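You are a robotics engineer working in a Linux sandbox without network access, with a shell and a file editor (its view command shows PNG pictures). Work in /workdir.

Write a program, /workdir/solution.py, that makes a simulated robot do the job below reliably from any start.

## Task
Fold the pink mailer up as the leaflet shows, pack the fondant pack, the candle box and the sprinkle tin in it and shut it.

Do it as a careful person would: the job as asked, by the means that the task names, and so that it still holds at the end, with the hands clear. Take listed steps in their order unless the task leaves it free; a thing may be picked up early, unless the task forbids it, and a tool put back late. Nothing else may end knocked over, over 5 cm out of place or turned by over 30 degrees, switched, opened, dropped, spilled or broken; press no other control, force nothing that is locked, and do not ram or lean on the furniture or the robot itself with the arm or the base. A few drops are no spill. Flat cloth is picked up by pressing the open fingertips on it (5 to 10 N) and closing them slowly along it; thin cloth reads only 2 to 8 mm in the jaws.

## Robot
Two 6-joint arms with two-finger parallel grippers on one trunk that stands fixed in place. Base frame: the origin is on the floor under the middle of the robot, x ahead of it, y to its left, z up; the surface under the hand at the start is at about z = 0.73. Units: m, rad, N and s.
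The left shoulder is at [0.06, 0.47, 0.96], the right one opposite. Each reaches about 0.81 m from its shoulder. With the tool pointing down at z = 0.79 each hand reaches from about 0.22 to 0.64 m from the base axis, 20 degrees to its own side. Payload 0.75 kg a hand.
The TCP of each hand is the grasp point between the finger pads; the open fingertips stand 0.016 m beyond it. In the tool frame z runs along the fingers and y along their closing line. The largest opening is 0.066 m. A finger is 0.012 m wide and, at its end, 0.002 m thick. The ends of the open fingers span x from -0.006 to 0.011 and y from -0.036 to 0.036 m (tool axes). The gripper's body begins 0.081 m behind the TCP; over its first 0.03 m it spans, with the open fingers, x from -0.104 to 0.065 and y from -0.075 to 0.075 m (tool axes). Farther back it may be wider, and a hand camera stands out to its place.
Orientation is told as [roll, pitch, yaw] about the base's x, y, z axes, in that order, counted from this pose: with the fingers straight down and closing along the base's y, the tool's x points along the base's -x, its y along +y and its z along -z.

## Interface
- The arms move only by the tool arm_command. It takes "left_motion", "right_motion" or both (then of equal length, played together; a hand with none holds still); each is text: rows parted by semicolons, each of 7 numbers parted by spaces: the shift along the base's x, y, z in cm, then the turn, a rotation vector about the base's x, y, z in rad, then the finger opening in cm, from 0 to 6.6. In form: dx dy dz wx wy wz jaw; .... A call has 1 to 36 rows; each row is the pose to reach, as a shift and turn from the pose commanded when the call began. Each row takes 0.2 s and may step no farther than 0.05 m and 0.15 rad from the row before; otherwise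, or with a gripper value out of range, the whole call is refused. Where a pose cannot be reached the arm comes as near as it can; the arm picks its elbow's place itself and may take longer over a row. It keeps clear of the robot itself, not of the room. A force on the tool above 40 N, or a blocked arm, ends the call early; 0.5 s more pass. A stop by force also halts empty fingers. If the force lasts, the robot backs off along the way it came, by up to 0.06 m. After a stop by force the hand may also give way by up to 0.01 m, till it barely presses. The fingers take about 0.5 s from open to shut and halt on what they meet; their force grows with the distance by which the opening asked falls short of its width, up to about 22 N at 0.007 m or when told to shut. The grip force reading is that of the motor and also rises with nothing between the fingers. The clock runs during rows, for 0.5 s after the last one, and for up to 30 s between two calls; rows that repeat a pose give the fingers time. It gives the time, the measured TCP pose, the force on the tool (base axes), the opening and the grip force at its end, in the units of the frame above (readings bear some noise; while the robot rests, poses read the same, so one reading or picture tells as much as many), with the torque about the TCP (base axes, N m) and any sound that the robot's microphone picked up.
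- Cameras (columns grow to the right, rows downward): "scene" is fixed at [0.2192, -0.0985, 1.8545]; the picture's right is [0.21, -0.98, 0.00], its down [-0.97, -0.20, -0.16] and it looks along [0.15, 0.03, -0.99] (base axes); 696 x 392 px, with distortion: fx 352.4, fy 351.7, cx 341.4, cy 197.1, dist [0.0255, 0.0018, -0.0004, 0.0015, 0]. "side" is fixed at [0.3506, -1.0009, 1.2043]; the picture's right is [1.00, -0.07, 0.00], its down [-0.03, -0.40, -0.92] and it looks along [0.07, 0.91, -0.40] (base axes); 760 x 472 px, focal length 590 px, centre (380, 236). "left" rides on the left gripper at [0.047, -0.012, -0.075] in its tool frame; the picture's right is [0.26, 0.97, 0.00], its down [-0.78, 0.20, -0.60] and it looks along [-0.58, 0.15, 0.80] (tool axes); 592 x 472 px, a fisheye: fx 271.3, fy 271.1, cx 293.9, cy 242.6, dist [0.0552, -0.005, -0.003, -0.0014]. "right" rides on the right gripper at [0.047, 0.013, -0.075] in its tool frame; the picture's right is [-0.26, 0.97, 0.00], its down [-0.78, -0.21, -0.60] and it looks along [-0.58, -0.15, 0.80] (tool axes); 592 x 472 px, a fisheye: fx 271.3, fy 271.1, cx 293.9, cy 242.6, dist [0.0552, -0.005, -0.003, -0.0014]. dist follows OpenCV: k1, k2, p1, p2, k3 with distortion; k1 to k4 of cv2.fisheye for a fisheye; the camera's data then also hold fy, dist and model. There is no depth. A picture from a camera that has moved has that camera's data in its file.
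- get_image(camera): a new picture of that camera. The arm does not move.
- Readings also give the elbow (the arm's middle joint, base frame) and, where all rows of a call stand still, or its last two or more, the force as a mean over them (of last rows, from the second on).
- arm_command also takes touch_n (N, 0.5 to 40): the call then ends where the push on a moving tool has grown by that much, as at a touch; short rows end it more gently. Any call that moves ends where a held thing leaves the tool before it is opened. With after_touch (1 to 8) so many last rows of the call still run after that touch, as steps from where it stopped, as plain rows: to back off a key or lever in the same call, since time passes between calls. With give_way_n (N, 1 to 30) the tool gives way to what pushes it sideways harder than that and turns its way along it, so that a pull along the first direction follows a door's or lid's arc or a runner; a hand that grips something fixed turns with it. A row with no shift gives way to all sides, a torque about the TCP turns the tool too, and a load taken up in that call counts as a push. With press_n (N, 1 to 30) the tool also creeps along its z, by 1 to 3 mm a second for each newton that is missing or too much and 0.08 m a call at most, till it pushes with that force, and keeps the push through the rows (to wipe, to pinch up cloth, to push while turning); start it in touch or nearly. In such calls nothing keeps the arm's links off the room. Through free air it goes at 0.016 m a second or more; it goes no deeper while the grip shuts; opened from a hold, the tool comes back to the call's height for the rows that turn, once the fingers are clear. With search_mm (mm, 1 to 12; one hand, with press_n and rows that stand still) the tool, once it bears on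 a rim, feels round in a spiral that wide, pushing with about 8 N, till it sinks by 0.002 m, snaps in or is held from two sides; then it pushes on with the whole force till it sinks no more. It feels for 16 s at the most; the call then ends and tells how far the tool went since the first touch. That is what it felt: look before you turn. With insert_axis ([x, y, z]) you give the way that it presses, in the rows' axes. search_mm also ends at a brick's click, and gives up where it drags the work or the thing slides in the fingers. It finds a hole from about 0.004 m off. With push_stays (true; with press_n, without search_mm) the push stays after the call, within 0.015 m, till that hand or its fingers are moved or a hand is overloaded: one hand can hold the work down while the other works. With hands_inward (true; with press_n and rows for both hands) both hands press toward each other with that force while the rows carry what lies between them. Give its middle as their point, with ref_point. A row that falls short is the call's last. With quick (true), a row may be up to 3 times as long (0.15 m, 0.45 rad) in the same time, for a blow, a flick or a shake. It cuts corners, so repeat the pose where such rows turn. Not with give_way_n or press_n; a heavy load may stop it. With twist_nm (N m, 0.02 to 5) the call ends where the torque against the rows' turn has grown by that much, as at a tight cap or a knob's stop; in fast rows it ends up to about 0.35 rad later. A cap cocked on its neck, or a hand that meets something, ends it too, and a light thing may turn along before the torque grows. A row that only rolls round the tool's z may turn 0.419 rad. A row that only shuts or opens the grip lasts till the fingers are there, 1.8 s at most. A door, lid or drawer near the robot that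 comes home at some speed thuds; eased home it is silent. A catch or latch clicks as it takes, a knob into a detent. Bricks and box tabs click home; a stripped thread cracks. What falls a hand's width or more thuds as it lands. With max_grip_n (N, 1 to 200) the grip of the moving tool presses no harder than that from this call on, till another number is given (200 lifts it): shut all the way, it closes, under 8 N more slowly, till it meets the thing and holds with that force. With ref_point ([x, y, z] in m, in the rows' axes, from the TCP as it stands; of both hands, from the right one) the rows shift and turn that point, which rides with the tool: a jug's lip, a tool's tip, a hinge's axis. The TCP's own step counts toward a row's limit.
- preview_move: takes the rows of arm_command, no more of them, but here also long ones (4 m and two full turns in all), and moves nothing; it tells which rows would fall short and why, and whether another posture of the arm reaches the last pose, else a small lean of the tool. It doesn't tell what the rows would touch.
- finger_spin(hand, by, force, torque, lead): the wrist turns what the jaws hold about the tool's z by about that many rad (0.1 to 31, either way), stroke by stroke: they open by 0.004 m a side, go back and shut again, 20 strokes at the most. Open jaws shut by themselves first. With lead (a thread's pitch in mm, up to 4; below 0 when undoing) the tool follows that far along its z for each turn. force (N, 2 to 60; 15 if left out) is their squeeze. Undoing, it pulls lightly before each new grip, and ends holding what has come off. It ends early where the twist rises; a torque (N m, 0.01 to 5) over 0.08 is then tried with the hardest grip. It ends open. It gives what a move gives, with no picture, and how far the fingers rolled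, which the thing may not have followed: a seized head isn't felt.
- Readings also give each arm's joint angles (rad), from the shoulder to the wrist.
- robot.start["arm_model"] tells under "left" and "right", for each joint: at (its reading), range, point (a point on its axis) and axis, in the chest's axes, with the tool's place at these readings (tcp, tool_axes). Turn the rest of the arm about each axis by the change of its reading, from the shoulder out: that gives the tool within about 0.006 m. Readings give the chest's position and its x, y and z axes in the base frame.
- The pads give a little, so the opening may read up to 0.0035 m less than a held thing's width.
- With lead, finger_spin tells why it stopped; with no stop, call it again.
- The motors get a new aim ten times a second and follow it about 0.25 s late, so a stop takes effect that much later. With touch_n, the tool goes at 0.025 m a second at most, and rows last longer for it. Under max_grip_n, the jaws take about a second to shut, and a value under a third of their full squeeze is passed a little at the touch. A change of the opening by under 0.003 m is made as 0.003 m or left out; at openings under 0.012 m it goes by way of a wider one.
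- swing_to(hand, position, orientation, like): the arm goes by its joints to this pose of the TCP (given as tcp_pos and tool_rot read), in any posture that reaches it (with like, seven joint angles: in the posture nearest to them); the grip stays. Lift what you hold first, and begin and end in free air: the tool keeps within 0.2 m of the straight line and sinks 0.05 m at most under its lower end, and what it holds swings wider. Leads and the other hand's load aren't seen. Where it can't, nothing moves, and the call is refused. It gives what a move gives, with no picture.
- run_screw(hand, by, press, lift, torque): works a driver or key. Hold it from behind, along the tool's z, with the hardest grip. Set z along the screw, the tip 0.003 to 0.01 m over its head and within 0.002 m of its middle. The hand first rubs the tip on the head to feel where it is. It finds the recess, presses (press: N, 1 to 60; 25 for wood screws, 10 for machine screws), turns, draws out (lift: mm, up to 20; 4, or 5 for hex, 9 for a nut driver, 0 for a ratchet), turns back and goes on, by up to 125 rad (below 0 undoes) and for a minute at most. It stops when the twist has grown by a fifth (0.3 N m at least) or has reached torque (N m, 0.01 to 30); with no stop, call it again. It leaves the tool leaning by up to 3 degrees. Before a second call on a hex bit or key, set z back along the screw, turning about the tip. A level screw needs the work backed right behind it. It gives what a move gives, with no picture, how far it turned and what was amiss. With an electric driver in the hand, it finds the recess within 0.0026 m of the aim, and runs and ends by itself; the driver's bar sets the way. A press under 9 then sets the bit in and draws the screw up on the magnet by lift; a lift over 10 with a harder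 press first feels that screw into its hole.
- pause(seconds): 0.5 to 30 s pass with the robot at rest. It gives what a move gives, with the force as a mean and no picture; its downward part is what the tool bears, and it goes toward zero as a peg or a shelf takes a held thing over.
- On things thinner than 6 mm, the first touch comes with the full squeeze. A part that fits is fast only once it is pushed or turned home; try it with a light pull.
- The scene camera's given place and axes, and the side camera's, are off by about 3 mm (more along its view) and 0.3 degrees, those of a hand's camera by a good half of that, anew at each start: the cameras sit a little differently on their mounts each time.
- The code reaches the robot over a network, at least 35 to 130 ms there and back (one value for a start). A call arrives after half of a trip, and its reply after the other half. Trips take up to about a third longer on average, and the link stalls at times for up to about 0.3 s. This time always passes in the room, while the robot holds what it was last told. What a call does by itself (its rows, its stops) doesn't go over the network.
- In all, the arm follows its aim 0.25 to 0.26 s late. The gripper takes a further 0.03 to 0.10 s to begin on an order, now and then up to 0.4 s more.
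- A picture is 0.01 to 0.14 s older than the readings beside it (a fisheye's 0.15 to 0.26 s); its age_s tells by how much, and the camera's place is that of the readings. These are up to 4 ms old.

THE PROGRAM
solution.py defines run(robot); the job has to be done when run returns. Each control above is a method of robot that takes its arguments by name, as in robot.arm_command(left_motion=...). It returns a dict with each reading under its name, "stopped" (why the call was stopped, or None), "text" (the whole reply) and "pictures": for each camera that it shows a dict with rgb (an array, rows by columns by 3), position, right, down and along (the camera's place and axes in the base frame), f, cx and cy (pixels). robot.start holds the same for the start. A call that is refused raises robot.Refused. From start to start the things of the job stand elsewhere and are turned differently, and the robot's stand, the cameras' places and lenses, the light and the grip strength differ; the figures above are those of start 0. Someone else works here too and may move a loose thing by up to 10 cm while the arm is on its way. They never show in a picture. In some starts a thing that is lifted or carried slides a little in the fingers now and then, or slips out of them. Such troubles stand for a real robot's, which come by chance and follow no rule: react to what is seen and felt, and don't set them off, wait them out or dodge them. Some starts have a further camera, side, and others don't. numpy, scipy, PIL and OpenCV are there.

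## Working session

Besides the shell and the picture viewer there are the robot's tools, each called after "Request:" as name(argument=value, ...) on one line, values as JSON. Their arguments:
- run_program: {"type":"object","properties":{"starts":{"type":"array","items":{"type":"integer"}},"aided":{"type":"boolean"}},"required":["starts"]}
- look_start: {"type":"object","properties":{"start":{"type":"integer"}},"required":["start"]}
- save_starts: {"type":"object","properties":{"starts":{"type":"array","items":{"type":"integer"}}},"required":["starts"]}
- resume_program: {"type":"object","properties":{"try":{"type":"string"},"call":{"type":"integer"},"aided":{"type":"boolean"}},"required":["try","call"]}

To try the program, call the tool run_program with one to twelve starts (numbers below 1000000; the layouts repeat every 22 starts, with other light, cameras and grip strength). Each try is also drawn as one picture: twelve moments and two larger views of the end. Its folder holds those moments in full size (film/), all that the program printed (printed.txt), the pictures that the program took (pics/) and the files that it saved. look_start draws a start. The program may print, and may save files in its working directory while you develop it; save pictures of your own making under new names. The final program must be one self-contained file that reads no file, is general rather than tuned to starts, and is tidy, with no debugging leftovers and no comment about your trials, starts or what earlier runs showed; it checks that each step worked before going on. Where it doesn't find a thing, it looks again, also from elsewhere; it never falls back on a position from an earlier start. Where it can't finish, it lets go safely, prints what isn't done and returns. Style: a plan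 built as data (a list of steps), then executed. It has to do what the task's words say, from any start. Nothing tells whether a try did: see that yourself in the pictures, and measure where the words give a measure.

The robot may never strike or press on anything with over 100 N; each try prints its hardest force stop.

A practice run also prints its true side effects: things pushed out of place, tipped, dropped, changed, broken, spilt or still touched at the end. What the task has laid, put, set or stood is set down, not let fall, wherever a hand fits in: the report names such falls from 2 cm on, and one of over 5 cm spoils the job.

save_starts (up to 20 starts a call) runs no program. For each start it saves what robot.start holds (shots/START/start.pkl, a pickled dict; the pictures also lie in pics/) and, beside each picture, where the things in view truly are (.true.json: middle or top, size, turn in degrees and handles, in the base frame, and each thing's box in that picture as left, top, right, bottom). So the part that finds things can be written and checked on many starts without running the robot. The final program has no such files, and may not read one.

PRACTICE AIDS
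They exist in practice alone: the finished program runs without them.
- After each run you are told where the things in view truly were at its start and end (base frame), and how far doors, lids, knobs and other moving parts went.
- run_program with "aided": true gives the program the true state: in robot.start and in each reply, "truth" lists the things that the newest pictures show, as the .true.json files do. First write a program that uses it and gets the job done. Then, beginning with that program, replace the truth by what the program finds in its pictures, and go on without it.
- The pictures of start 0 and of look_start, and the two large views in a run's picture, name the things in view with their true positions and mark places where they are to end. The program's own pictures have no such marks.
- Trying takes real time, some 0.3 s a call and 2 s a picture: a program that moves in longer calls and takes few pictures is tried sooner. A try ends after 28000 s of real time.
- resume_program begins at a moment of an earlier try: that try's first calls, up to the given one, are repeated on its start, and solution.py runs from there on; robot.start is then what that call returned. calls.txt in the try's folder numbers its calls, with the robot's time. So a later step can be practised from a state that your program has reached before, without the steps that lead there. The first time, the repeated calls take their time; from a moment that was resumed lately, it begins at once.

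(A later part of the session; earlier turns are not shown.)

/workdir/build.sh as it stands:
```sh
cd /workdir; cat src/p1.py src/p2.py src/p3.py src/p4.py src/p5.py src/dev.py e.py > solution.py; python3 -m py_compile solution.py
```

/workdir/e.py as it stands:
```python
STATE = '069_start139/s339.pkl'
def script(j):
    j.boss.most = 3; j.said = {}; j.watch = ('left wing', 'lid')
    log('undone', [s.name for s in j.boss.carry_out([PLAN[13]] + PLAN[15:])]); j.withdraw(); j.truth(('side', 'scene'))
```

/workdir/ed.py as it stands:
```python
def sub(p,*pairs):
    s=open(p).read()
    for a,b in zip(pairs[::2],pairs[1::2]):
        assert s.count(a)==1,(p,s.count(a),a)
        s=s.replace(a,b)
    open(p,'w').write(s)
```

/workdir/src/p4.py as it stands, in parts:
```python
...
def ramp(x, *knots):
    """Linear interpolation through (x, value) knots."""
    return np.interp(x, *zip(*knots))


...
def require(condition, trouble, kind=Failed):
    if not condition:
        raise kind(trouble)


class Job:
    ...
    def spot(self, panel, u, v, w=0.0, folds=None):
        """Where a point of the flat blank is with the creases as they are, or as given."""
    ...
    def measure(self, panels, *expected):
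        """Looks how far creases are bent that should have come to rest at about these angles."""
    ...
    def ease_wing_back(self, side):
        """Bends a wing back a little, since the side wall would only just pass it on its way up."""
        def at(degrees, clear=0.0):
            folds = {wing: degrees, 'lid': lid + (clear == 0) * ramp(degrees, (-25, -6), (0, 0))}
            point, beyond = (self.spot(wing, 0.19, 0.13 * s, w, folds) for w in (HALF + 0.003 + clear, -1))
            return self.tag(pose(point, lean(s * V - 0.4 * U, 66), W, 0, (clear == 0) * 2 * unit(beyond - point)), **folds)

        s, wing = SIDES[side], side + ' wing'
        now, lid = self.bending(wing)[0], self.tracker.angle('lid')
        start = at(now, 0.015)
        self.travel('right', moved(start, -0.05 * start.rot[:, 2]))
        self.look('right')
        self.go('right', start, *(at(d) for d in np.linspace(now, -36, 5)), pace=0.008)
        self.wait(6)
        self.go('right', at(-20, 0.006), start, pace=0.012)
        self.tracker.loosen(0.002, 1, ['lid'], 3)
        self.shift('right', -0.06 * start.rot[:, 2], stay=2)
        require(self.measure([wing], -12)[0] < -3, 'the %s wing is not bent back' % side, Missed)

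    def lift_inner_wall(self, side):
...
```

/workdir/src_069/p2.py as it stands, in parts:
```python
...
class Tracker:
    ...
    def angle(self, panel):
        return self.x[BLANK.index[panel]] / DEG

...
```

Request:
resume_program(try="069_start139", call=339, aided=true)

```text
start 139: the program ran to its end; ended at 1414 s after 292 calls; force stops 0; side effects: none; picture: runs/075_start139/film.png
truly, at the start (base frame, m): pink mailer middle [0.306, -0.347, 0.731], turned -146.0 degrees; fondant pack middle [0.413, 0.142, 0.746], turned -50.0 degrees; pink mailer inside top [0.309, -0.351, 0.733], turned -146.0 degrees; candle box middle [0.476, 0.206, 0.746], turned -41.0 degrees; sprinkle tin middle [0.35, 0.078, 0.746], turned -45.0 degrees; pink mailer left outer wall middle [0.414, -0.274, 0.731], turned to -0.0 degrees (shut 90.0, open 0.0); pink mailer left back ear middle [0.456, -0.359, 0.731], turned to 0.0 degrees (shut 90.0, open 0.0); pink mailer left wall top middle [0.447, -0.251, 0.731], turned to 0.0 degrees (shut 90.0, open 0.0); pink mailer left inner wall middle [0.479, -0.229, 0.731], turned to 0.0 degrees (shut 90.0, open 0.0); pink mailer back wall middle [0.36, -0.426, 0.731], turned to -0.0 degrees (shut 90.0, open 0.0); pink mailer left front ear middle [0.349, -0.204, 0.731], turned to -0.0 degrees (shut 90.0, open 0.0); pink mailer left lid wing middle [0.503, -0.442, 0.731], turned to 0.0 degrees (shut 90.0, open 0.0); pink mailer front wall middle [0.253, -0.269, 0.731], turned to 0.0 degrees (shut 90.0, open 0.0); goods board middle [0.413, 0.142, 0.734], turned -45.0 degrees; pink mailer lid middle [0.413, -0.504, 0.731], turned to -0.0 degrees (shut 90.0, open 0.0); pink mailer right back ear middle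 [0.263, -0.491, 0.731], turned to -0.0 degrees (shut 90.0, open 0.0)
truly, at the end (base frame, m): pink mailer middle [0.333, -0.176, 0.731], turned -96.0 degrees; goods board middle [0.415, 0.14, 0.734], turned -45.0 degrees; pink mailer right wall top middle [0.323, -0.265, 0.804], turned to 93.4 degrees (shut 90.0, open 0.0); pink mailer right outer wall middle [0.322, -0.269, 0.768], turned to 89.6 degrees (shut 90.0, open 0.0); pink mailer right inner wall middle [0.323, -0.262, 0.768], turned to 86.1 degrees (shut 90.0, open 0.0); pink mailer right lid wing middle [0.325, -0.255, 0.775], turned to 95.6 degrees (shut 90.0, open 0.0); pink mailer left wall top middle [0.343, -0.086, 0.805], turned to 82.1 degrees (shut 90.0, open 0.0); pink mailer left front ear middle [0.31, -0.083, 0.767], turned to 90.0 degrees (shut 90.0, open 0.0); pink mailer left outer wall middle [0.343, -0.083, 0.768], turned to 89.7 degrees (shut 90.0, open 0.0); pink mailer lid middle [0.333, -0.176, 0.802], turned to 91.1 degrees (shut 90.0, open 0.0); pink mailer left inner wall middle [0.342, -0.09, 0.769], turned to 97.3 degrees (shut 90.0, open 0.0); pink mailer tuck flap middle [0.277, -0.17, 0.767], turned to 88.6 degrees (shut 90.0, open 0.0); pink mailer front wall middle [0.274, -0.169, 0.768], turned to 89.3 degrees (shut 90.0, open 0.0); pink mailer back wall middle [0.391, -0.182, 0.768], turned to 91.0 degrees (shut 90.0, open 0.0)
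truly, parts that move: pink mailer left outer wall turns from 90 (shut) to 0 (open) degrees: -0 at the start, -0 to 90.4 on the way, 89.7 at the end; pink mailer left back ear turns from 90 (shut) to 0 (open) degrees: 0 at the start, 0 to 90.1 on the way, 90 at the end; pink mailer left wall top turns from 90 (shut) to 0 (open) degrees: 0 at the start, 0 to 98.4 on the way, 82.1 at the end; pink mailer left inner wall turns from 90 (shut) to 0 (open) degrees: 0 at the start, 0 to 107.8 on the way, 97.3 at the end; pink mailer back wall turns from 90 (shut) to 0 (open) degrees: -0 at the start, -0 to 91 on the way, 91 at the end; pink mailer left front ear turns from 90 (shut) to 0 (open) degrees: -0 at the start, -0 to 98.7 on the way, 90 at the end; pink mailer left lid wing turns from 90 (shut) to 0 (open) degrees: 0 at the start, -23.7 to 157.7 on the way, 93.6 at the end; pink mailer front wall turns from 90 (shut) to 0 (open) degrees: 0 at the start, 0 to 89.5 on the way, 89.3 at the end
ease the left wing back: the left wing is not bent back
pack the fondant pack: the left arm stopped short (stopped in row 4 (left hand): the held thing left the tool; the commanded pose is now the measured one)
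```

```bash
cd /workdir; cat runs/075_start139/log.txt | cut -c1-230
```

```text
== s339 t=0 13 ease the left wing back
   look r@341 139/122  lid 5/5 lw 1/1
   TRUE@wait (0.363 -0.205 194) front=88 back=85 lid=-7 lbe=89 lw=-12 rfe=90 rbe=90 ro=90 rt=94 ri=86
   measure@352   lid 0/-2 lw -1/-1
   FAILED@352 the left wing is not bent back ['ease_wing_back:1320']
   TRUE lid=-2 lw=-1 li=15
== s354 t=748 13 ease the left wing back
   look r@356 164/107  lid 0/-2 lw -1/-1
   TRUE@wait lid=-9 lw=-24
   measure@367   lid -0/-2 lw -10/-11
   TRUE lid=-2 lw=-11
== s368 t=796 15 raise the left wall
   look r@370 125/10  lid -0/-2
   TRUE@wait lo=84 lt=8 li=27
   measure@379   lid -0/-2 lt 4/1 li 15/17
   TRUE lt=1 li=17
== s380 t=852 16 bend its top
   TRUE@probe lfe=98 lo=90 lt=42 li=33
   TRUE@wait lo=84 lt=80
   measure@394   lw -11/-11 lo 48/50 lt 47/46 li 20/18
   TRUE lo=50 lt=46 li=18
== s395 t=886 17 roll the left wall over
   look r@397 104/7  lw -11/-11
   TRUE@probe lfe=90 lo=90 lt=72 li=108
   TEXT 402 heard: click, click
   TRUE@probe lt=82 li=98
   measure@412   lw -11/-11 lo 87/90 lt 60/82 li 85/98
== s413 t=914 18 pack the fondant pack
   carry [ 335. -110.  280.]
   look r@417 105/17  lid 0/-1 lw -11/-11
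   look r+s@424 235/19  lid 1/-0 lw -11/-11
   TRUE (0.336 -0.106 -81)
   sight fond s [ 0.1 -0.8 -1. ]
   sight fond l [ 2.6 -2.4 -1. ]
   sight fond l [ 2.  -2.4  1. ]
   TRUE@probe back=90
   TEXT 438 stopped in row 4 (left hand): the held thing left the tool; the commanded pose is now the measured one
   FAILED@438 the left arm stopped short (stopped in row 4 (left hand): the held thing left the tool; the commanded pose is now the measured one) ['pack:1559', 'pick:1500']
   TRUE fond [410. 143. 746.] yaw -58 tilt 0
   TEXT 441 stopped (left hand): the held thing left the tool; the commanded pose is now the measured one
   find@448   lid 0/-0
== s455 t=1040 18 pack the fondant pack
   sight fond s [ 0.7 -0.4  1. ]
   sight fond l [ 3.1 -2.6  0. ]
   sight fond l [ 2.8 -2.3  0. ]
   TRUE@probe fond [413. 143. 747.] yaw -57 tilt 0
   look l@468 57/7  lid -2/-0
   TRUE@probe fond IN[ 15. -34.  11.] yaw 0 tilt 0
   look l@474 66/3  lid -2/-0
== s476 t=1079 19 pack the candle box
   sight cand s [ 0.3 -1.5  0. ]
   sight cand l [ 2.4  1.9 -1. ]
   sight cand l [ 2.6  2.2 -1. ]
   TRUE@probe cand [480. 206. 747.] yaw -41 tilt 0
   look l@491 18/13  lid -2/-0 lw -11/-11
   TRUE@probe cand IN[ 3. 31. 11.] yaw 0 tilt 0
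   look l@497 38/4  lid -2/-0 lw -11/-11
== s499 t=1126 20 pack the sprinkle tin
   sight spri s [ 0.  -0.7 45. ]
   sight spri l [ 3.2  1.9 45. ]
   sight spri l [ 2.6  2.  45. ]
   TRUE@probe spri [353.  75. 748.] yaw -44 tilt 0
   look l@513 64/0  lid -2/-0
   TRUE@probe spri IN[20.  0. 28.] yaw 44 tilt 0
   look l@519 67/3  lid -1/-0
== s521 t=1161 21 fold the tuck flap
   carry [ 335. -175.  353.]
   look r@524 87/11  lid -1/-0 lw -12/-11
   look r+s@531 292/8  lid -2/-0 lw -12/-11
   TRUE (0.333 -0.175 -7) cand IN[ 5. 33. 11.] yaw 1 tilt 0 fond IN[ 16. -33.  11.] yaw -1 tilt 0 spri IN[21.  2. 28.] yaw 44 tilt 0
   look r@535 145/5  lid -2/-0
   look r@538 105/0  lid -2/-0
   look l@540 112/46  lid -2/-0 lw -12/-11
   TRUE@wait tuck=139 lw=-16
   measure@551   lid -2/-0 tuck 80/79 lw -12/-11
   TRUE lw=-11
== s552 t=1226 22 fold the left wing
   look l@554 184/35  lid -1/-0 lw -11/-11
   TRUE@wait tuck=79 lw=158
   TRUE@probe lw=94
   measure@564   lw 91/94
== s565 t=1261 23 fold the right wing
   look l@569 148/10  lid -2/-1 lw 91/94
   look l@572 95/9  lid -2/-1 lw 91/94
   look r@574 148/34  lid -2/-1 lw 91/94
   TRUE@wait rw=161
   TRUE@probe rw=96
   measure@584   lw 91/94 rw 94/96
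== s585 t=1311 24 shut the lid
   look l@589 152/21  lid -2/-1 lw 91/94
   look l@592 99/19  lid -2/-1 lw 92/94
   look r@594 95/5  lid -2/-1 lw 91/94
   TRUE@probe lid=44 tuck=115
   TRUE@probe lid=66
   TRUE@wait lid=91 tuck=88
   measure@610   lid 92/91 lw 92/94
== s611 t=1364 25 see that it stays shut
   measure@620   lid 89/91 lw 92/94
undone []
== s631 t=1414 end
```

View /workdir/runs/075_start139/film.png

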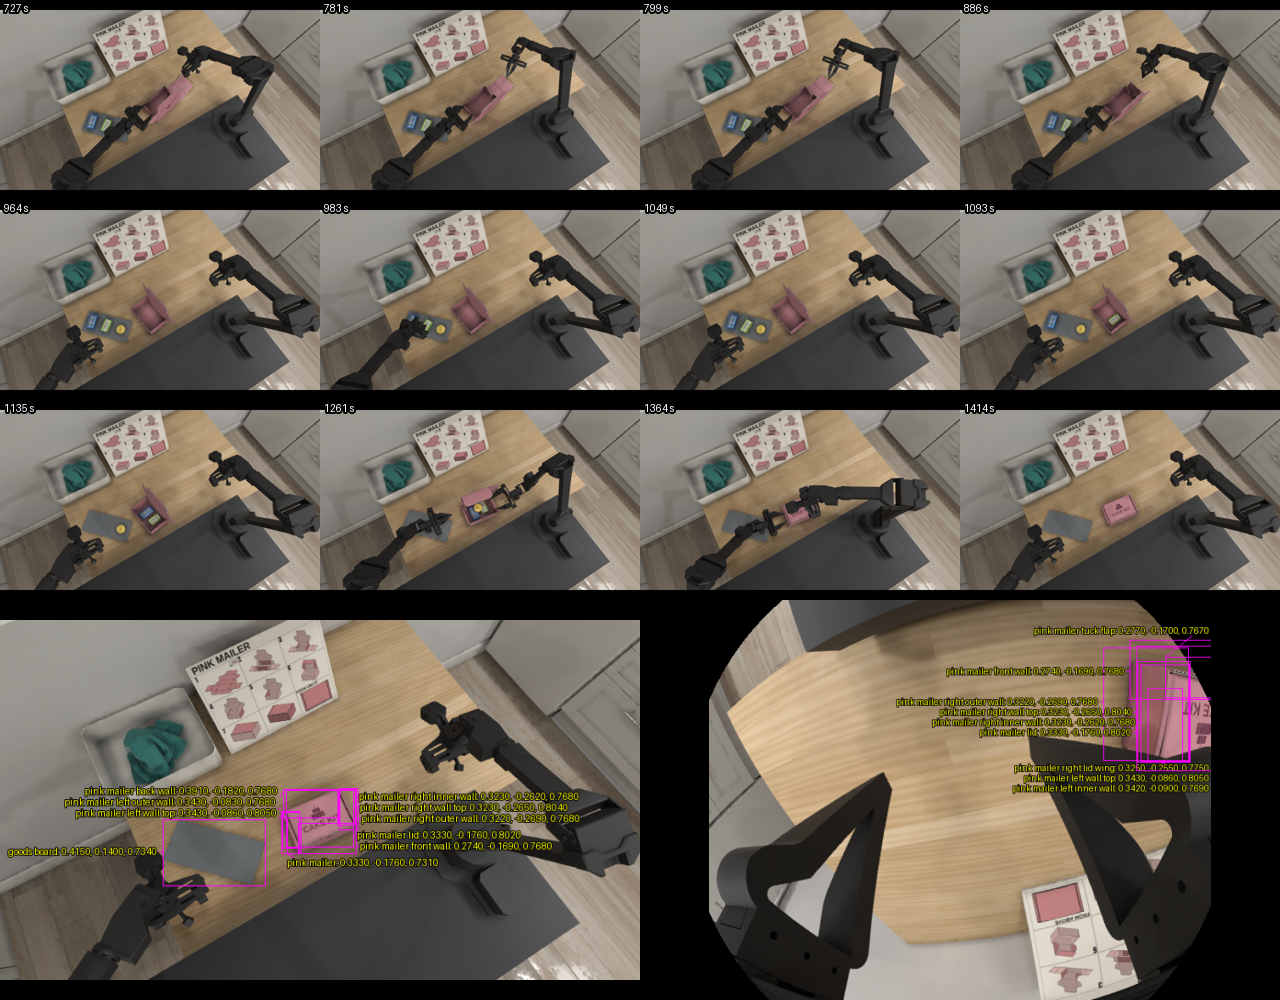

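```bash
cd /workdir; export OMP_NUM_THREADS=1; python3 - <<'E'
from ed import sub
sub('src/p4.py',"ramp(degrees, (-25, -6), (0, 0))","ramp(degrees, (-25, -14), (0, 0))",
"self.spot(wing, 0.19, 0.13 * s, w, folds)","self.spot(wing, 0.18, 0.13 * s, w, folds)",
"""        require(self.measure([wing], -12)[0] < -3, 'the %s wing is not bent back' % side, Missed)
""","""        require(self.measure([wing], -10)[0] + self.tracker.angle('lid') < -4, 'the %s wing is not bent back' % side, Missed)
""")
E
cp e_full.py e.py; bash build.sh; python3 c3.py f 7 2>&1 | grep -i "ease\|FAILED"; cat src/p2.py
```

```text
   crease_back_wall:442 r tuck/finger -1 @24
   crease_ear:494 r right back ear/finger 3 @0; right wing/d405 2 @124
   crease_ear:497 r right wing/d405 6 @135
   crease_ear:494 r right front ear/finger -1 @0
   release:96 l q5 14
   crease_wall_top:573 r right inner/finger 1 @44
   crease_wall_top:575 r right inner/finger -1 @44
   crease_ear:494 r table 8 @152; left back ear/finger 6 @0; left top/rail 5 @152; left inner/rail 6 @152; left outer/rail 5 @152
   crease_ear:497 r table 8 @152; left front ear/eye 4 @152; left outer/rail 5 @152; left top/rail 5 @152; left inner/rail 5 @152
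   crease_ear:494 r left front ear/finger -1 @13; front/finger 4 @152
   crease_wall_top:573 r left inner/finger 1 @44
   crease_wall_top:575 r left inner/finger -1 @44
   release:96 l right front ear/tip 2; right outer/tip 1; right top/tip -1; right inner/tip 3
   crease_tuck:782 l left wing/finger -1 @140
   crease_tuck:784 l left wing/finger -1 @140
   crease_wing:803 l LIMIT1 5 @-10
   crease_wing:809 l left wing/tip 4
   release:96 r right front ear/tip 2; right back ear/tip 5; right outer/tip 1; right top/tip -1; right inner/tip 2
   crease_wing:809 r right wing/tip 4
   release:96 l left front ear/tip 2; left back ear/tip 5; left wing/tip 5; left outer/tip 1; left top/tip -1; left inner/tip 2
   release:96 l left front ear/tip 2; left outer/tip -0; left top/tip 0; left inner/tip 4


# ---------------------------------------------------------------- seeing

class View:
    """One picture, with what is needed to match the blank to it."""

    def __init__(self, camera, picture, arm=None):
        self.camera, self.picture, self.rgb = camera, picture, picture['rgb']
        self.rot = nearest_rotation([picture[key] for key in ('right', 'down', 'along')])
        self.position = np.array(picture['position'], float)
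        self.chain = arm and arm.chain
        if arm:                                 # a hand's camera is kept in the tool frame
            self.q = arm.q.copy()
            self.rot, self.position = arm.rot.T @ self.rot, arm.rot.T @ (self.position - arm.tcp)
        colour = cv2.GaussianBlur(self.rgb.astype(np.float32), (0, 0), 0.7) + 4
        self.light = colour.mean(2)
        self.hue, self.saturation, _ = cv2.split(cv2.cvtColor(colour - 4, cv2.COLOR_RGB2HSV))
        self.pinkness = (colour[..., 0] + colour[..., 2] - 2 * colour[..., 1]) / (3 * self.light)
        pink = (self.pinkness > 0.09) & (self.light > 60)
        level = np.percentile(self.light[pink], 75) if pink.sum() > 200 else 150
        dark = cv2.morphologyEx((self.light < 0.42 * level).astype(np.uint8), cv2.MORPH_OPEN, np.ones((7, 7), np.uint8))
        self.hidden = cv2.dilate(dark, np.ones((5, 5), np.uint8))

    @cached_property
    def borders(self):
        """Rays across each place where pink ends in the picture, from 3.5 pixels inside to 3.5 outside."""
        slope = np.dstack([cv2.Sobel(self.pinkness, -1, *order) for order in ((1, 0), (0, 1))])
        ridge = cv2.Canny(*(1000 * slope).astype(np.int16).transpose(2, 0, 1).copy(), 100, 100, L2gradient=True)
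        rows, columns = (a[::4] for a in np.nonzero(ridge))
        out = -slope[rows, columns] / np.linalg.norm(slope[rows, columns], axis=1, keepdims=True)
        line = np.c_[columns, rows] + np.linspace(-3.5, 3.5, 6)[:, None, None] * out
        pink, hidden = self.sample(self.pinkness, line, 0), self.sample(self.hidden, line, 1)
        return self.rays(line[:, (pink[1] > 0.07) & (pink[1] - pink[4] > 0.05) & ~hidden.any(0)])

    def pixels(self, local):
        """Where points given in the camera's frame show."""
        p = self.picture
        x, y, z = np.moveaxis(local, -1, 0)
        if p.get('model') == 'fisheye':
            r = np.hypot(x, y) + 1e-12
            angle = np.arctan2(r, z)
            scale = angle * np.polyval([*p['dist'][::-1], 1], np.minimum(angle, 1.3) ** 2) / r
            a, b = scale * x, scale * y
        else:
            a, b = x / z, y / z
            if 'dist' in p:
                k1, k2, p1, p2, k3 = p['dist']
                r2 = a * a + b * b
                scale = np.polyval([k3, k2, k1, 1], r2)
                a, b = (a * scale + 2 * p1 * a * b + p2 * (r2 + 2 * a * a),
                        b * scale + p1 * (r2 + 2 * b * b) + 2 * p2 * a * b)
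        return np.stack([p['f'] * a + p['cx'], p.get('fy', p['f']) * b + p['cy']], -1)

    def rays(self, pixels):
        """The unit rays through pixels, in the camera's frame."""
        p = self.picture
        guess = (pixels - (p['cx'], p['cy'])) / p['f']
        for _ in range(6):
            r = np.linalg.norm(guess, axis=-1, keepdims=True) + 1e-12
            angle = r if p.get('model') == 'fisheye' else np.arctan(r)
            rays = np.concatenate([guess / r * np.sin(angle), np.cos(angle)], -1)
            guess = guess + 0.9 * (pixels - self.pixels(rays)) / p['f']
        return rays

    def sample(self, image, pixels, outside):
        return map_coordinates(image, [pixels[..., 1], pixels[..., 0]], order=1, cval=outside, output=np.float32)


class Fit(namedtuple('Fit', 'hits misses')):
    """How many of the outline's points that should show in the pictures do, and how many don't."""

    @property
    def good(self):
        return self.misses < max(0.25 * self.hits, 15)


class Tracker:
    """A Kalman filter over the blank's state, the arms' joint offsets and the cameras' mounting errors."""

    def __init__(self):
        n = BLANK.size
        self.offsets = {'left': slice(n, n + 6), 'right': slice(n + 6, n + 12)}
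        self.mounts = {name: slice(n + 12 + 6 * k, n + 18 + 6 * k) for k, name in enumerate((*HANDS, 'scene'))}
        self.x = np.zeros(n + 30)
        self.x[2] = TABLE + HALF
        self.cov = np.diag(np.r_[.02, .02, 2e-4, .1, 2e-3, 2e-3, [3e-3] * (n - 6), ([.015] * 3 + [.04] * 3) * 2,
                                 ([.0015] * 3 + [.003] * 3) * 2, [.003, .003, .006], [.005] * 3] ** 2)

    def angle(self, panel):
        return self.x[BLANK.index[panel]] / DEG

    def moved_to(self, place):
        """The state with the blank at another place (x, y, yaw), if one is given."""
        x = self.x.copy()
        if place is not None:
            x[[0, 1, 3]] = place
        return x

    def reset(self, i, value, spread):
        self.x[i], self.cov[i], self.cov[:, i] = value, 0, 0
        self.cov[i, i] = spread ** 2

    def expect(self, panel, degrees, spread):
        self.reset(BLANK.index[panel], degrees * DEG, spread * DEG)

    def loosen(self, shift=0.0, yaw=0.0, panels=(), degrees=0.0):
        """Allows for the blank's having slid, turned or bent by about that much."""
        self.cov[[0, 1, 3], [0, 1, 3]] += vec(shift, shift, yaw * DEG) ** 2
        for panel, i in BLANK.index.items():
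            self.cov[i, i] += ((degrees if panel in panels else 1) * DEG) ** 2

    def arm_moved(self, hand):
        self.cov[self.offsets[hand], self.offsets[hand]] += np.eye(6) * 0.003 ** 2

    def calibrate(self, view):
        """Finds how a hand's camera is mounted, from the outline of the open fingers."""
        def shown(places, error):
            return view.pixels((places - view.position - error[:3]) @ from_rotvec(error[3:]) @ view.rot)

        edges = [((-.0009, .0325, .0152), (.01, 0, 0)), ((-.0009, .0325, .0152), (-.0031, 0, -.018)),
                 ((.0091, .0336, .0152), (.0039, .0059, -.017))]
        corner, way = (np.repeat(np.r_[a, np.multiply(a, (1, -1, 1))], 4, 0) for a in zip(*edges))
        points = corner + way * np.tile([.2, .4, .6, .8], 6)[:, None]
        middle = np.sign(points) * (0, .034, 0) + (.005, 0, .008)
        mount = self.mounts[view.camera]
        error, prior = np.zeros(6), np.linalg.inv(self.cov[mount, mount])
        for span in (14, 14, 8, 4, 3):
            pixels = shown(points, error)
            normal = (shown(points + 0.01 * way, error) - pixels)[:, ::-1] * (1, -1)
            normal *= (np.sign(np.sum(normal * (pixels - shown(middle, error)), 1)) / np.linalg.norm(normal, axis=1))[:, None]
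            jac = np.stack([np.sum(normal * (shown(points, error + d) - pixels), 1) for d in 1e-5 * np.eye(6)], 1) / 1e-5
            steps = np.arange(-span, span, 0.25)
            light = view.sample(view.light, pixels[:, None] + steps[:, None] * normal[:, None], 0)
            rise = light[:, 6:] - light[:, :-6]
            off = steps[3:-3][rise.argmax(1)]
            weight = (rise.max(1) > 15) / (1 + (3 * off / span) ** 2)
            info = prior + jac.T * weight @ jac
            error += np.linalg.solve(info, jac.T @ (weight * off) - prior @ error)
        self.x[mount], self.cov[mount, mount] = error, np.linalg.inv(info)

    def touch(self, arm, point, height):
        """Takes in that a point of the tool is at this height."""
        tcp, rot, jac = arm.chain.jacobian(arm.q + arm.offsets)
        row = np.zeros(len(self.x))
        row[self.offsets[arm.name]] = jac[2] + np.cross(rot @ point, W) @ jac[3:]
        gain = self.cov @ row / (row @ self.cov @ row + 0.0004 ** 2)
        self.x += gain * (height - (tcp + rot @ point)[2])
        self.cov -= np.outer(gain, row @ self.cov)

    def camera(self, view, x=None):
        """The camera's true axes and place, and the twist that each state variable gives it."""
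        x = self.x if x is None else x
        twists, origin, frame = np.zeros((len(x), 6)), ZERO, np.eye(3)
        if view.chain:
            origin, frame, points, axes = view.chain.joints(view.q + x[self.offsets[view.camera]])
            twists[self.offsets[view.camera]] = np.c_[axes, np.cross(points, axes)]
        error = x[self.mounts[view.camera]]
        position = origin + frame @ (view.position + error[:3])
        twists[self.mounts[view.camera]] = np.block([[0 * frame, frame.T], [frame.T, np.cross(position, frame.T)]])
        return frame @ from_rotvec(error[3:]) @ view.rot, position, twists

    def outline(self, view, x):
        """The pixels where pink should end, the outward direction there, and how the state moves them along it."""
        rots, shifts, twists = BLANK.place(x)
        cam, origin, cam_twists = self.camera(view, x)
        rot = rots[BLANK.owner]
        points = np.einsum('nij,nj->ni', rot, BLANK.points) + shifts[BLANK.owner]
        outward, face = np.einsum('nij,nj->ni', rot, BLANK.outward), rot[:, :, 2]
        points += face * HALF * np.sign(np.sum(face * (origin - points), 1))[:, None]
        local = (points - origin) @ cam
        pixels = view.pixels(local)
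        slope = np.stack([view.pixels(local + 1e-5 * axis) - pixels for axis in cam], -1) / 1e-5
        along = np.einsum('nij,nj->ni', slope, np.cross(face, outward))
        normal = along[:, ::-1] * (1, -1) / np.linalg.norm(along, axis=1, keepdims=True)
        normal *= np.sign(np.einsum('ni,nij,nj->n', normal, slope, outward))[:, None]
        size = view.rgb.shape[1::-1]
        ids = np.flatnonzero((local[:, 2] > 0.02) & np.all((pixels > 4) & (pixels < np.array(size) - 5), 1))
        probes = np.concatenate([pixels[ids] + k * normal[ids] for k in (-2.5, -0.4, 1, 2.5)])
        depth, pink = (a.reshape(4, -1) for a in BLANK.cast(rots, shifts, origin, view.rays(probes) @ cam.T))
        in_sight = depth[1] > np.linalg.norm(local[ids], axis=1) - 0.008
        ids = ids[in_sight & pink[0] & pink[1] & ~pink[2] & ~pink[3]]
        gradient = np.einsum('ni,nij->nj', normal[ids], slope[ids])
        lever = np.c_[np.cross(points[ids], gradient), gradient]
        jac = -lever @ cam_twists.T
        jac[:, :BLANK.size] = lever @ twists.T * BLANK.moved_by[BLANK.owner[ids]]
        return pixels[ids], normal[ids], jac

    def match(self, view, x, share):
        """Seeks the edge of the pink near each outline pixel: how far off it is, and how far it was sought."""
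        pixels, normal, jac = self.outline(view, x)
        span = np.clip(2.5 * share * np.sqrt(np.sum(jac @ self.cov * jac, 1)), 3, 40)
        steps = np.arange(-2 * int(span.max(initial=3)) - 4, 2 * int(span.max(initial=3)) + 5) / 2
        line = pixels[:, None] + steps[:, None] * normal[:, None]
        pink, hidden = view.sample(view.pinkness, line, 0), view.sample(view.hidden, line, 1) > 0
        drop, steep = pink[:, :-8] - pink[:, 8:], pink[:, 3:-5] - pink[:, 5:-3]
        steps = steps[4:-4]
        good = (drop > 0.05) & (pink[:, :-8] > 0.07) & ~hidden[:, :-8] & ~hidden[:, 8:] & (abs(steps) <= span[:, None])
        score = good * (drop + 2 * steep) * (1 - 0.3 * (steps / span[:, None]) ** 2)
        shown = ~hidden[:, hidden.shape[1] // 2]
        return np.where(score.max(1) > 0, steps[score.argmax(1)], np.nan), span, jac, shown

    def update(self, *views):
        """Fits the state to pictures."""
        prior, x = np.linalg.inv(self.cov), self.x.copy()
        for share in (1, 0.7, 0.5, 0.3, 0.2, 0.1, 0.05, 0):
            off, span, jac, shown = (np.concatenate(a) for a in zip(*(self.match(v, x, share) for v in views)))
            found = ~np.isnan(off)
            step = np.zeros(len(x))
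            for _ in range(4):
                scale = span[found] / 3
                weight = 1 / (1 + ((off[found] - jac[found] @ step) / scale) ** 2) ** 2 / (4 * scale)
                info = prior + jac[found].T * weight @ jac[found]
                step = np.linalg.solve(info, jac[found].T @ (weight * off[found]) + prior @ (self.x - x))
            x += step
            x[BLANK.index['lid']] = min(x[BLANK.index['lid']], 92 * DEG)
        self.x, self.cov = x, np.linalg.inv(info)
        return Fit(np.sum(shown & (abs(off) < 1.6)), np.sum(shown & ~(abs(off) < 1.6)))

    def explained(self, view):
        """How many of the places where pink ends in a picture the state accounts for."""
        cam, origin, _ = self.camera(view)
        pink = BLANK.cast(*BLANK.place(self.x)[:2], origin, view.borders.reshape(-1, 3) @ cam.T)[1].reshape(6, -1)
        return np.sum(np.any(pink[:-1] & ~pink[1:], 0))

    def choose(self, views, guesses):
        """Fits the state from several guesses, each a change to the tracker. Keeps the first unless another is plainly better."""
        before, tried = (self.x, self.cov), []
        for guess in guesses:
            self.x, self.cov = (a.copy() for a in before)
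            guess()
            fit = self.update(*views)
            tried.append((sum(map(self.explained, views)) - fit.misses + 18 * (not tried), fit, self.x, self.cov))
        _, fit, self.x, self.cov = max(tried, key=lambda t: t[0])
        return fit

    def search(self, view, swing=45):
        """Finds the blank anywhere on the table, folded as it is known to be and turned by up to swing degrees."""
        cam, origin, _ = self.camera(view)
        cell = 0.005
        grid = np.stack(np.meshgrid(np.arange(-.15, .95, cell), np.arange(-.85, .55, cell), [TABLE], indexing='ij'), -1)[:, :, 0]
        pixels = view.pixels((grid - origin) @ cam)
        vote = np.where(view.sample(view.pinkness, pixels, 0) > 0.06, 1, -1) * (view.sample(view.hidden, pixels, 1) == 0)
        best = (-np.inf, None)
        for yaw in self.x[3] + np.arange(-swing, swing + 1, 3) * DEG:
            x = self.x.copy()
            x[3] = yaw
            rots, shifts, _ = BLANK.place(x)
            shape = np.zeros((141, 141), np.uint8)
            for (_, _, _, outline), rot, shift in zip(BLANK.panels.values(), rots, shifts):
                rays = np.array(outline) @ rot[:, :2].T + shift - origin
                flat = (origin + rays * (TABLE - origin[2]) / rays[:, 2:] - x[:3])[:, 1::-1]
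                cv2.fillConvexPoly(shape, np.round(flat / cell + 70).astype(np.int32), 1)
            rim = cv2.dilate(shape, np.ones((9, 9), np.uint8))
            scores = cv2.matchTemplate(vote.astype(np.float32), 2 * shape.astype(np.float32) - rim, cv2.TM_CCORR) / rim.sum()
            row, column = np.unravel_index(scores.argmax(), scores.shape)
            best = max(best, (scores.max(), (*grid[row + 70, column + 70, :2], yaw)))
        for i, value, spread in zip((0, 1, 3), best[1], (0.01, 0.01, 4 * DEG)):
            self.reset(i, value, spread)

    def patch(self, view, good, top):
        """The points on the table, taken at this height, that show in a good's colour."""
        cam, origin, _ = self.camera(view)
        coloured = (view.hue > good.hues[0]) & (view.hue < good.hues[1]) & (view.saturation > good.saturation) & (view.light > 35)
        rays = view.rays(np.argwhere(coloured)[:, ::-1].astype(float)) @ cam.T
        rays = rays[rays[:, 2] < -0.4]
        points = (origin + rays * (top - origin[2]) / rays[:, 2:])[:, :2]
        return points[(points[:, 0] > 0.12) & (points[:, 0] < 0.72)]

    def sight(self, view, good, top):
        """Seeks a good whose top is at this height. Gives its place (x, y, yaw), if it shows whole."""
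        origin, points = self.camera(view)[1], self.patch(view, good, top)
        if len(points) < 25:
            return None
        some = points[::1 + len(points) // 400]
        middle = some[np.sum(np.linalg.norm(some[:, None] - some, axis=2) < 0.04, 1).argmax()]
        for radius in (0.08, 0.065, np.hypot(good.length, good.width) / 2 + 0.008):
            near = points[np.linalg.norm(points - middle, axis=1) < radius]
            middle = np.percentile(near, (3, 97), axis=0).mean(0)
        angles = np.arange(72) * 5 * DEG
        normals = np.c_[np.cos(angles), np.sin(angles)]
        extent = np.percentile(near @ normals.T, 99.7, axis=0)
        shrink, basis, fits = GOODS_HEIGHT / (origin[2] - top + GOODS_HEIGHT), np.c_[normals, np.ones(72)], []
        for yaw in np.arange(180) * DEG:
            shape = good.length / 2 * abs(np.cos(angles - yaw)) + good.width / 2 * abs(np.sin(angles - yaw))
            if good.length == good.width:
                shape = np.full(72, good.width / 2)
            sides = shrink * np.maximum(0, normals @ (origin[:2] - middle) - shape)
            (x, y, bias), misfit = np.linalg.lstsq(basis, extent - shape - sides, rcond=None)[:2]
            fits.append((math.sqrt(misfit[0] / 72), abs(bias), x, y, yaw))
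        misfit, bias, *place = min(fits)
        self.last = misfit, bias  # DEV
        return np.array(place) if misfit < 0.0023 and bias < 0.005 else None
```

Request:
run_program(starts=[156,157,161,163,165,167,168,169,170,171,172,173], aided=true)

```text
start 156: the program ran to its end; ended at 1403 s after 638 calls; force stops 0; side effects: none; picture: runs/076_start156/film.png
truly, at the start (base frame, m): pink mailer middle [0.278, -0.087, 0.731], turned -104.0 degrees; fondant pack middle [0.436, 0.239, 0.746], turned -142.0 degrees; pink mailer inside top [0.282, -0.088, 0.733], turned -104.0 degrees; candle box middle [0.498, 0.173, 0.746], turned -133.0 degrees; sprinkle tin middle [0.375, 0.305, 0.746], turned -137.0 degrees; pink mailer back wall middle [0.371, -0.111, 0.731], turned to -0.0 degrees (shut 90.0, open 0.0); pink mailer lid middle [0.462, -0.134, 0.731], turned to -0.0 degrees (shut 90.0, open 0.0); pink mailer left back ear middle [0.399, 0.003, 0.731], turned to 0.0 degrees (shut 90.0, open 0.0); pink mailer left lid wing middle [0.489, -0.028, 0.731], turned to 0.0 degrees (shut 90.0, open 0.0); pink mailer right back ear middle [0.341, -0.223, 0.731], turned to 0.0 degrees (shut 90.0, open 0.0); pink mailer right lid wing middle [0.435, -0.24, 0.731], turned to 0.0 degrees (shut 90.0, open 0.0); pink mailer tuck flap middle [0.549, -0.156, 0.731], turned to -0.0 degrees (shut 90.0, open 0.0); pink mailer left outer wall middle [0.311, 0.039, 0.731], turned to -0.0 degrees (shut 90.0, open 0.0); pink mailer right outer wall middle [0.246, -0.213, 0.731], turned to -0.0 degrees (shut 90.0, open 0.0); pink mailer left wall top middle [0.321, 0.078, 0.731], turned to 0.0 degrees (shut 90.0, open 0.0); goods board middle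 [0.436, 0.239, 0.734], turned -137.0 degrees
truly, at the end (base frame, m): pink mailer middle [0.337, -0.176, 0.731], turned -96.0 degrees; goods board middle [0.437, 0.239, 0.734], turned -137.0 degrees; pink mailer right wall top middle [0.328, -0.266, 0.804], turned to 94.2 degrees (shut 90.0, open 0.0); pink mailer right outer wall middle [0.328, -0.269, 0.768], turned to 89.7 degrees (shut 90.0, open 0.0); pink mailer right inner wall middle [0.328, -0.262, 0.768], turned to 85.3 degrees (shut 90.0, open 0.0); pink mailer right lid wing middle [0.331, -0.255, 0.775], turned to 95.2 degrees (shut 90.0, open 0.0); pink mailer left wall top middle [0.347, -0.087, 0.805], turned to 83.7 degrees (shut 90.0, open 0.0); pink mailer left outer wall middle [0.347, -0.083, 0.768], turned to 89.7 degrees (shut 90.0, open 0.0); pink mailer lid middle [0.338, -0.176, 0.802], turned to 91.1 degrees (shut 90.0, open 0.0); pink mailer left inner wall middle [0.346, -0.09, 0.769], turned to 95.7 degrees (shut 90.0, open 0.0); pink mailer front wall middle [0.278, -0.17, 0.768], turned to 89.3 degrees (shut 90.0, open 0.0); pink mailer tuck flap middle [0.281, -0.17, 0.767], turned to 88.6 degrees (shut 90.0, open 0.0); pink mailer back wall middle [0.395, -0.182, 0.768], turned to 91.0 degrees (shut 90.0, open 0.0)
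truly, parts that move: pink mailer back wall turns from 90 (shut) to 0 (open) degrees: -0 at the start, -0 to 136.9 on the way, 91 at the end; pink mailer lid turns from 90 (shut) to 0 (open) degrees: -0 at the start, -7.3 to 91.3 on the way, 91.1 at the end; pink mailer left back ear turns from 90 (shut) to 0 (open) degrees: 0 at the start, -3.3 to 156.1 on the way, 90 at the end; pink mailer left lid wing turns from 90 (shut) to 0 (open) degrees: 0 at the start, -32.8 to 159.1 on the way, 94.5 at the end; pink mailer right back ear turns from 90 (shut) to 0 (open) degrees: 0 at the start, -1.1 to 155 on the way, 89.5 at the end; pink mailer right lid wing turns from 90 (shut) to 0 (open) degrees: 0 at the start, -1.5 to 160.4 on the way, 95.2 at the end; pink mailer tuck flap turns from 90 (shut) to 0 (open) degrees: -0 at the start, -0 to 140 on the way, 88.6 at the end; pink mailer left outer wall turns from 90 (shut) to 0 (open) degrees: -0 at the start, -0.2 to 90.4 on the way, 89.7 at the end
pack the fondant pack: the left arm stopped short (stopped in row 4 (left hand): the held thing left the tool; the commanded pose is now the measured one)

start 157: the program ran to its end; ended at 1260 s after 602 calls; force stops 0; side effects: none; picture: runs/076_start157/film.png
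truly, at the start (base frame, m): pink mailer middle [0.361, -0.303, 0.731], turned -83.0 degrees; fondant pack middle [0.397, 0.067, 0.746], turned -99.0 degrees; pink mailer inside top [0.365, -0.303, 0.733], turned -83.0 degrees; candle box middle [0.486, 0.06, 0.746], turned -90.0 degrees; sprinkle tin middle [0.307, 0.074, 0.746], turned -94.0 degrees; pink mailer right outer wall middle [0.377, -0.432, 0.731], turned to -0.0 degrees (shut 90.0, open 0.0); pink mailer right back ear middle [0.469, -0.407, 0.731], turned to 0.0 degrees (shut 90.0, open 0.0); pink mailer right wall top middle [0.382, -0.472, 0.731], turned to 0.0 degrees (shut 90.0, open 0.0); pink mailer back wall middle [0.456, -0.291, 0.731], turned to -0.0 degrees (shut 90.0, open 0.0); pink mailer right front ear middle [0.282, -0.431, 0.731], turned to -0.0 degrees (shut 90.0, open 0.0); pink mailer right inner wall middle [0.387, -0.511, 0.731], turned to 0.0 degrees (shut 90.0, open 0.0); pink mailer front wall middle [0.266, -0.315, 0.731], turned to 0.0 degrees (shut 90.0, open 0.0); pink mailer right lid wing middle [0.562, -0.388, 0.731], turned to 0.0 degrees (shut 90.0, open 0.0); pink mailer lid middle [0.549, -0.279, 0.731], turned to -0.0 degrees (shut 90.0, open 0.0); goods board middle [0.397, 0.067, 0.734], turned -94.0 degrees; pink mailer left back ear middle [0.439, -0.176, 0.731], turned to 0.0 degrees (shut 90.0, open 0.0)
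truly, at the end (base frame, m): pink mailer middle [0.329, -0.186, 0.731], turned -98.0 degrees; pink mailer right wall top middle [0.316, -0.276, 0.804], turned to 94.5 degrees (shut 90.0, open 0.0); goods board middle [0.396, 0.067, 0.734], turned -94.0 degrees; pink mailer right outer wall middle [0.316, -0.279, 0.768], turned to 89.7 degrees (shut 90.0, open 0.0); pink mailer right inner wall middle [0.317, -0.272, 0.768], turned to 84.9 degrees (shut 90.0, open 0.0); pink mailer right lid wing middle [0.319, -0.265, 0.775], turned to 96.5 degrees (shut 90.0, open 0.0); pink mailer left wall top middle [0.342, -0.097, 0.805], turned to 80.9 degrees (shut 90.0, open 0.0); pink mailer lid middle [0.329, -0.187, 0.802], turned to 91.1 degrees (shut 90.0, open 0.0); pink mailer left outer wall middle [0.343, -0.094, 0.768], turned to 89.7 degrees (shut 90.0, open 0.0); pink mailer left inner wall middle [0.342, -0.101, 0.77], turned to 98.5 degrees (shut 90.0, open 0.0); pink mailer tuck flap middle [0.273, -0.178, 0.767], turned to 88.5 degrees (shut 90.0, open 0.0); pink mailer front wall middle [0.27, -0.178, 0.768], turned to 89.3 degrees (shut 90.0, open 0.0); pink mailer back wall middle [0.387, -0.195, 0.768], turned to 91.0 degrees (shut 90.0, open 0.0)
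truly, parts that move: pink mailer right outer wall turns from 90 (shut) to 0 (open) degrees: -0 at the start, -0 to 90.4 on the way, 89.7 at the end; pink mailer right back ear turns from 90 (shut) to 0 (open) degrees: 0 at the start, -1 to 155 on the way, 89.5 at the end; pink mailer right wall top turns from 90 (shut) to 0 (open) degrees: 0 at the start, -1.2 to 95 on the way, 94.5 at the end; pink mailer back wall turns from 90 (shut) to 0 (open) degrees: -0 at the start, -0 to 137.9 on the way, 91 at the end; pink mailer right front ear turns from 90 (shut) to 0 (open) degrees: -0 at the start, -14.8 to 158.5 on the way, 89.5 at the end; pink mailer right inner wall turns from 90 (shut) to 0 (open) degrees: 0 at the start, 0 to 110.5 on the way, 84.9 at the end; pink mailer front wall turns from 90 (shut) to 0 (open) degrees: 0 at the start, 0 to 143.5 on the way, 89.3 at the end; pink mailer right lid wing turns from 90 (shut) to 0 (open) degrees: 0 at the start, -1.5 to 162.4 on the way, 96.5 at the end
lift the front wall: the card is not bent far enough

start 161: the program ran to its end; ended at 1451 s after 665 calls; force stops 0; side effects: none; picture: runs/076_start161/film.png
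truly, at the start (base frame, m): pink mailer middle [0.306, -0.347, 0.731], turned -146.0 degrees; fondant pack middle [0.413, 0.142, 0.746], turned -50.0 degrees; pink mailer inside top [0.308, -0.351, 0.733], turned -146.0 degrees; candle box middle [0.477, 0.206, 0.746], turned -41.0 degrees; sprinkle tin middle [0.35, 0.078, 0.746], turned -45.0 degrees; pink mailer left outer wall middle [0.414, -0.274, 0.731], turned to -0.0 degrees (shut 90.0, open 0.0); goods board middle [0.413, 0.142, 0.734], turned -45.0 degrees; pink mailer left back ear middle [0.455, -0.36, 0.731], turned to 0.0 degrees (shut 90.0, open 0.0); pink mailer back wall middle [0.36, -0.426, 0.731], turned to -0.0 degrees (shut 90.0, open 0.0); pink mailer left wall top middle [0.447, -0.252, 0.731], turned to 0.0 degrees (shut 90.0, open 0.0); pink mailer left front ear middle [0.349, -0.204, 0.731], turned to -0.0 degrees (shut 90.0, open 0.0); pink mailer front wall middle [0.253, -0.269, 0.731], turned to 0.0 degrees (shut 90.0, open 0.0); pink mailer left inner wall middle [0.479, -0.23, 0.731], turned to 0.0 degrees (shut 90.0, open 0.0); pink mailer left lid wing middle [0.503, -0.442, 0.731], turned to 0.0 degrees (shut 90.0, open 0.0); pink mailer lid middle [0.413, -0.504, 0.731], turned to -0.0 degrees (shut 90.0, open 0.0); pink mailer right outer wall middle [0.199, -0.421, 0.731], turned to -0.0 degrees (shut 90.0, open 0.0)
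truly, at the end (base frame, m): pink mailer middle [0.331, -0.17, 0.732], turned -96.0 degrees; goods board middle [0.413, 0.142, 0.734], turned -45.0 degrees; pink mailer right wall top middle [0.321, -0.259, 0.804], turned to 94.0 degrees (shut 90.0, open 0.0); pink mailer right outer wall middle [0.321, -0.263, 0.768], turned to 89.6 degrees (shut 90.0, open 0.0); pink mailer right inner wall middle [0.322, -0.255, 0.768], turned to 85.4 degrees (shut 90.0, open 0.0); pink mailer right lid wing middle [0.324, -0.249, 0.775], turned to 95.4 degrees (shut 90.0, open 0.0); pink mailer left wall top middle [0.34, -0.08, 0.804], turned to 94.8 degrees (shut 90.0, open 0.0); pink mailer left outer wall middle [0.341, -0.077, 0.768], turned to 89.7 degrees (shut 90.0, open 0.0); pink mailer left inner wall middle [0.34, -0.083, 0.768], turned to 85.2 degrees (shut 90.0, open 0.0); pink mailer left lid wing middle [0.34, -0.09, 0.775], turned to 93.4 degrees (shut 90.0, open 0.0); pink mailer lid middle [0.331, -0.17, 0.803], turned to 90.9 degrees (shut 90.0, open 0.0); pink mailer tuck flap middle [0.275, -0.164, 0.768], turned to 88.8 degrees (shut 90.0, open 0.0); pink mailer front wall middle [0.272, -0.163, 0.768], turned to 89.3 degrees (shut 90.0, open 0.0); pink mailer back wall middle [0.389, -0.176, 0.768], turned to 91.0 degrees (shut 90.0, open 0.0)
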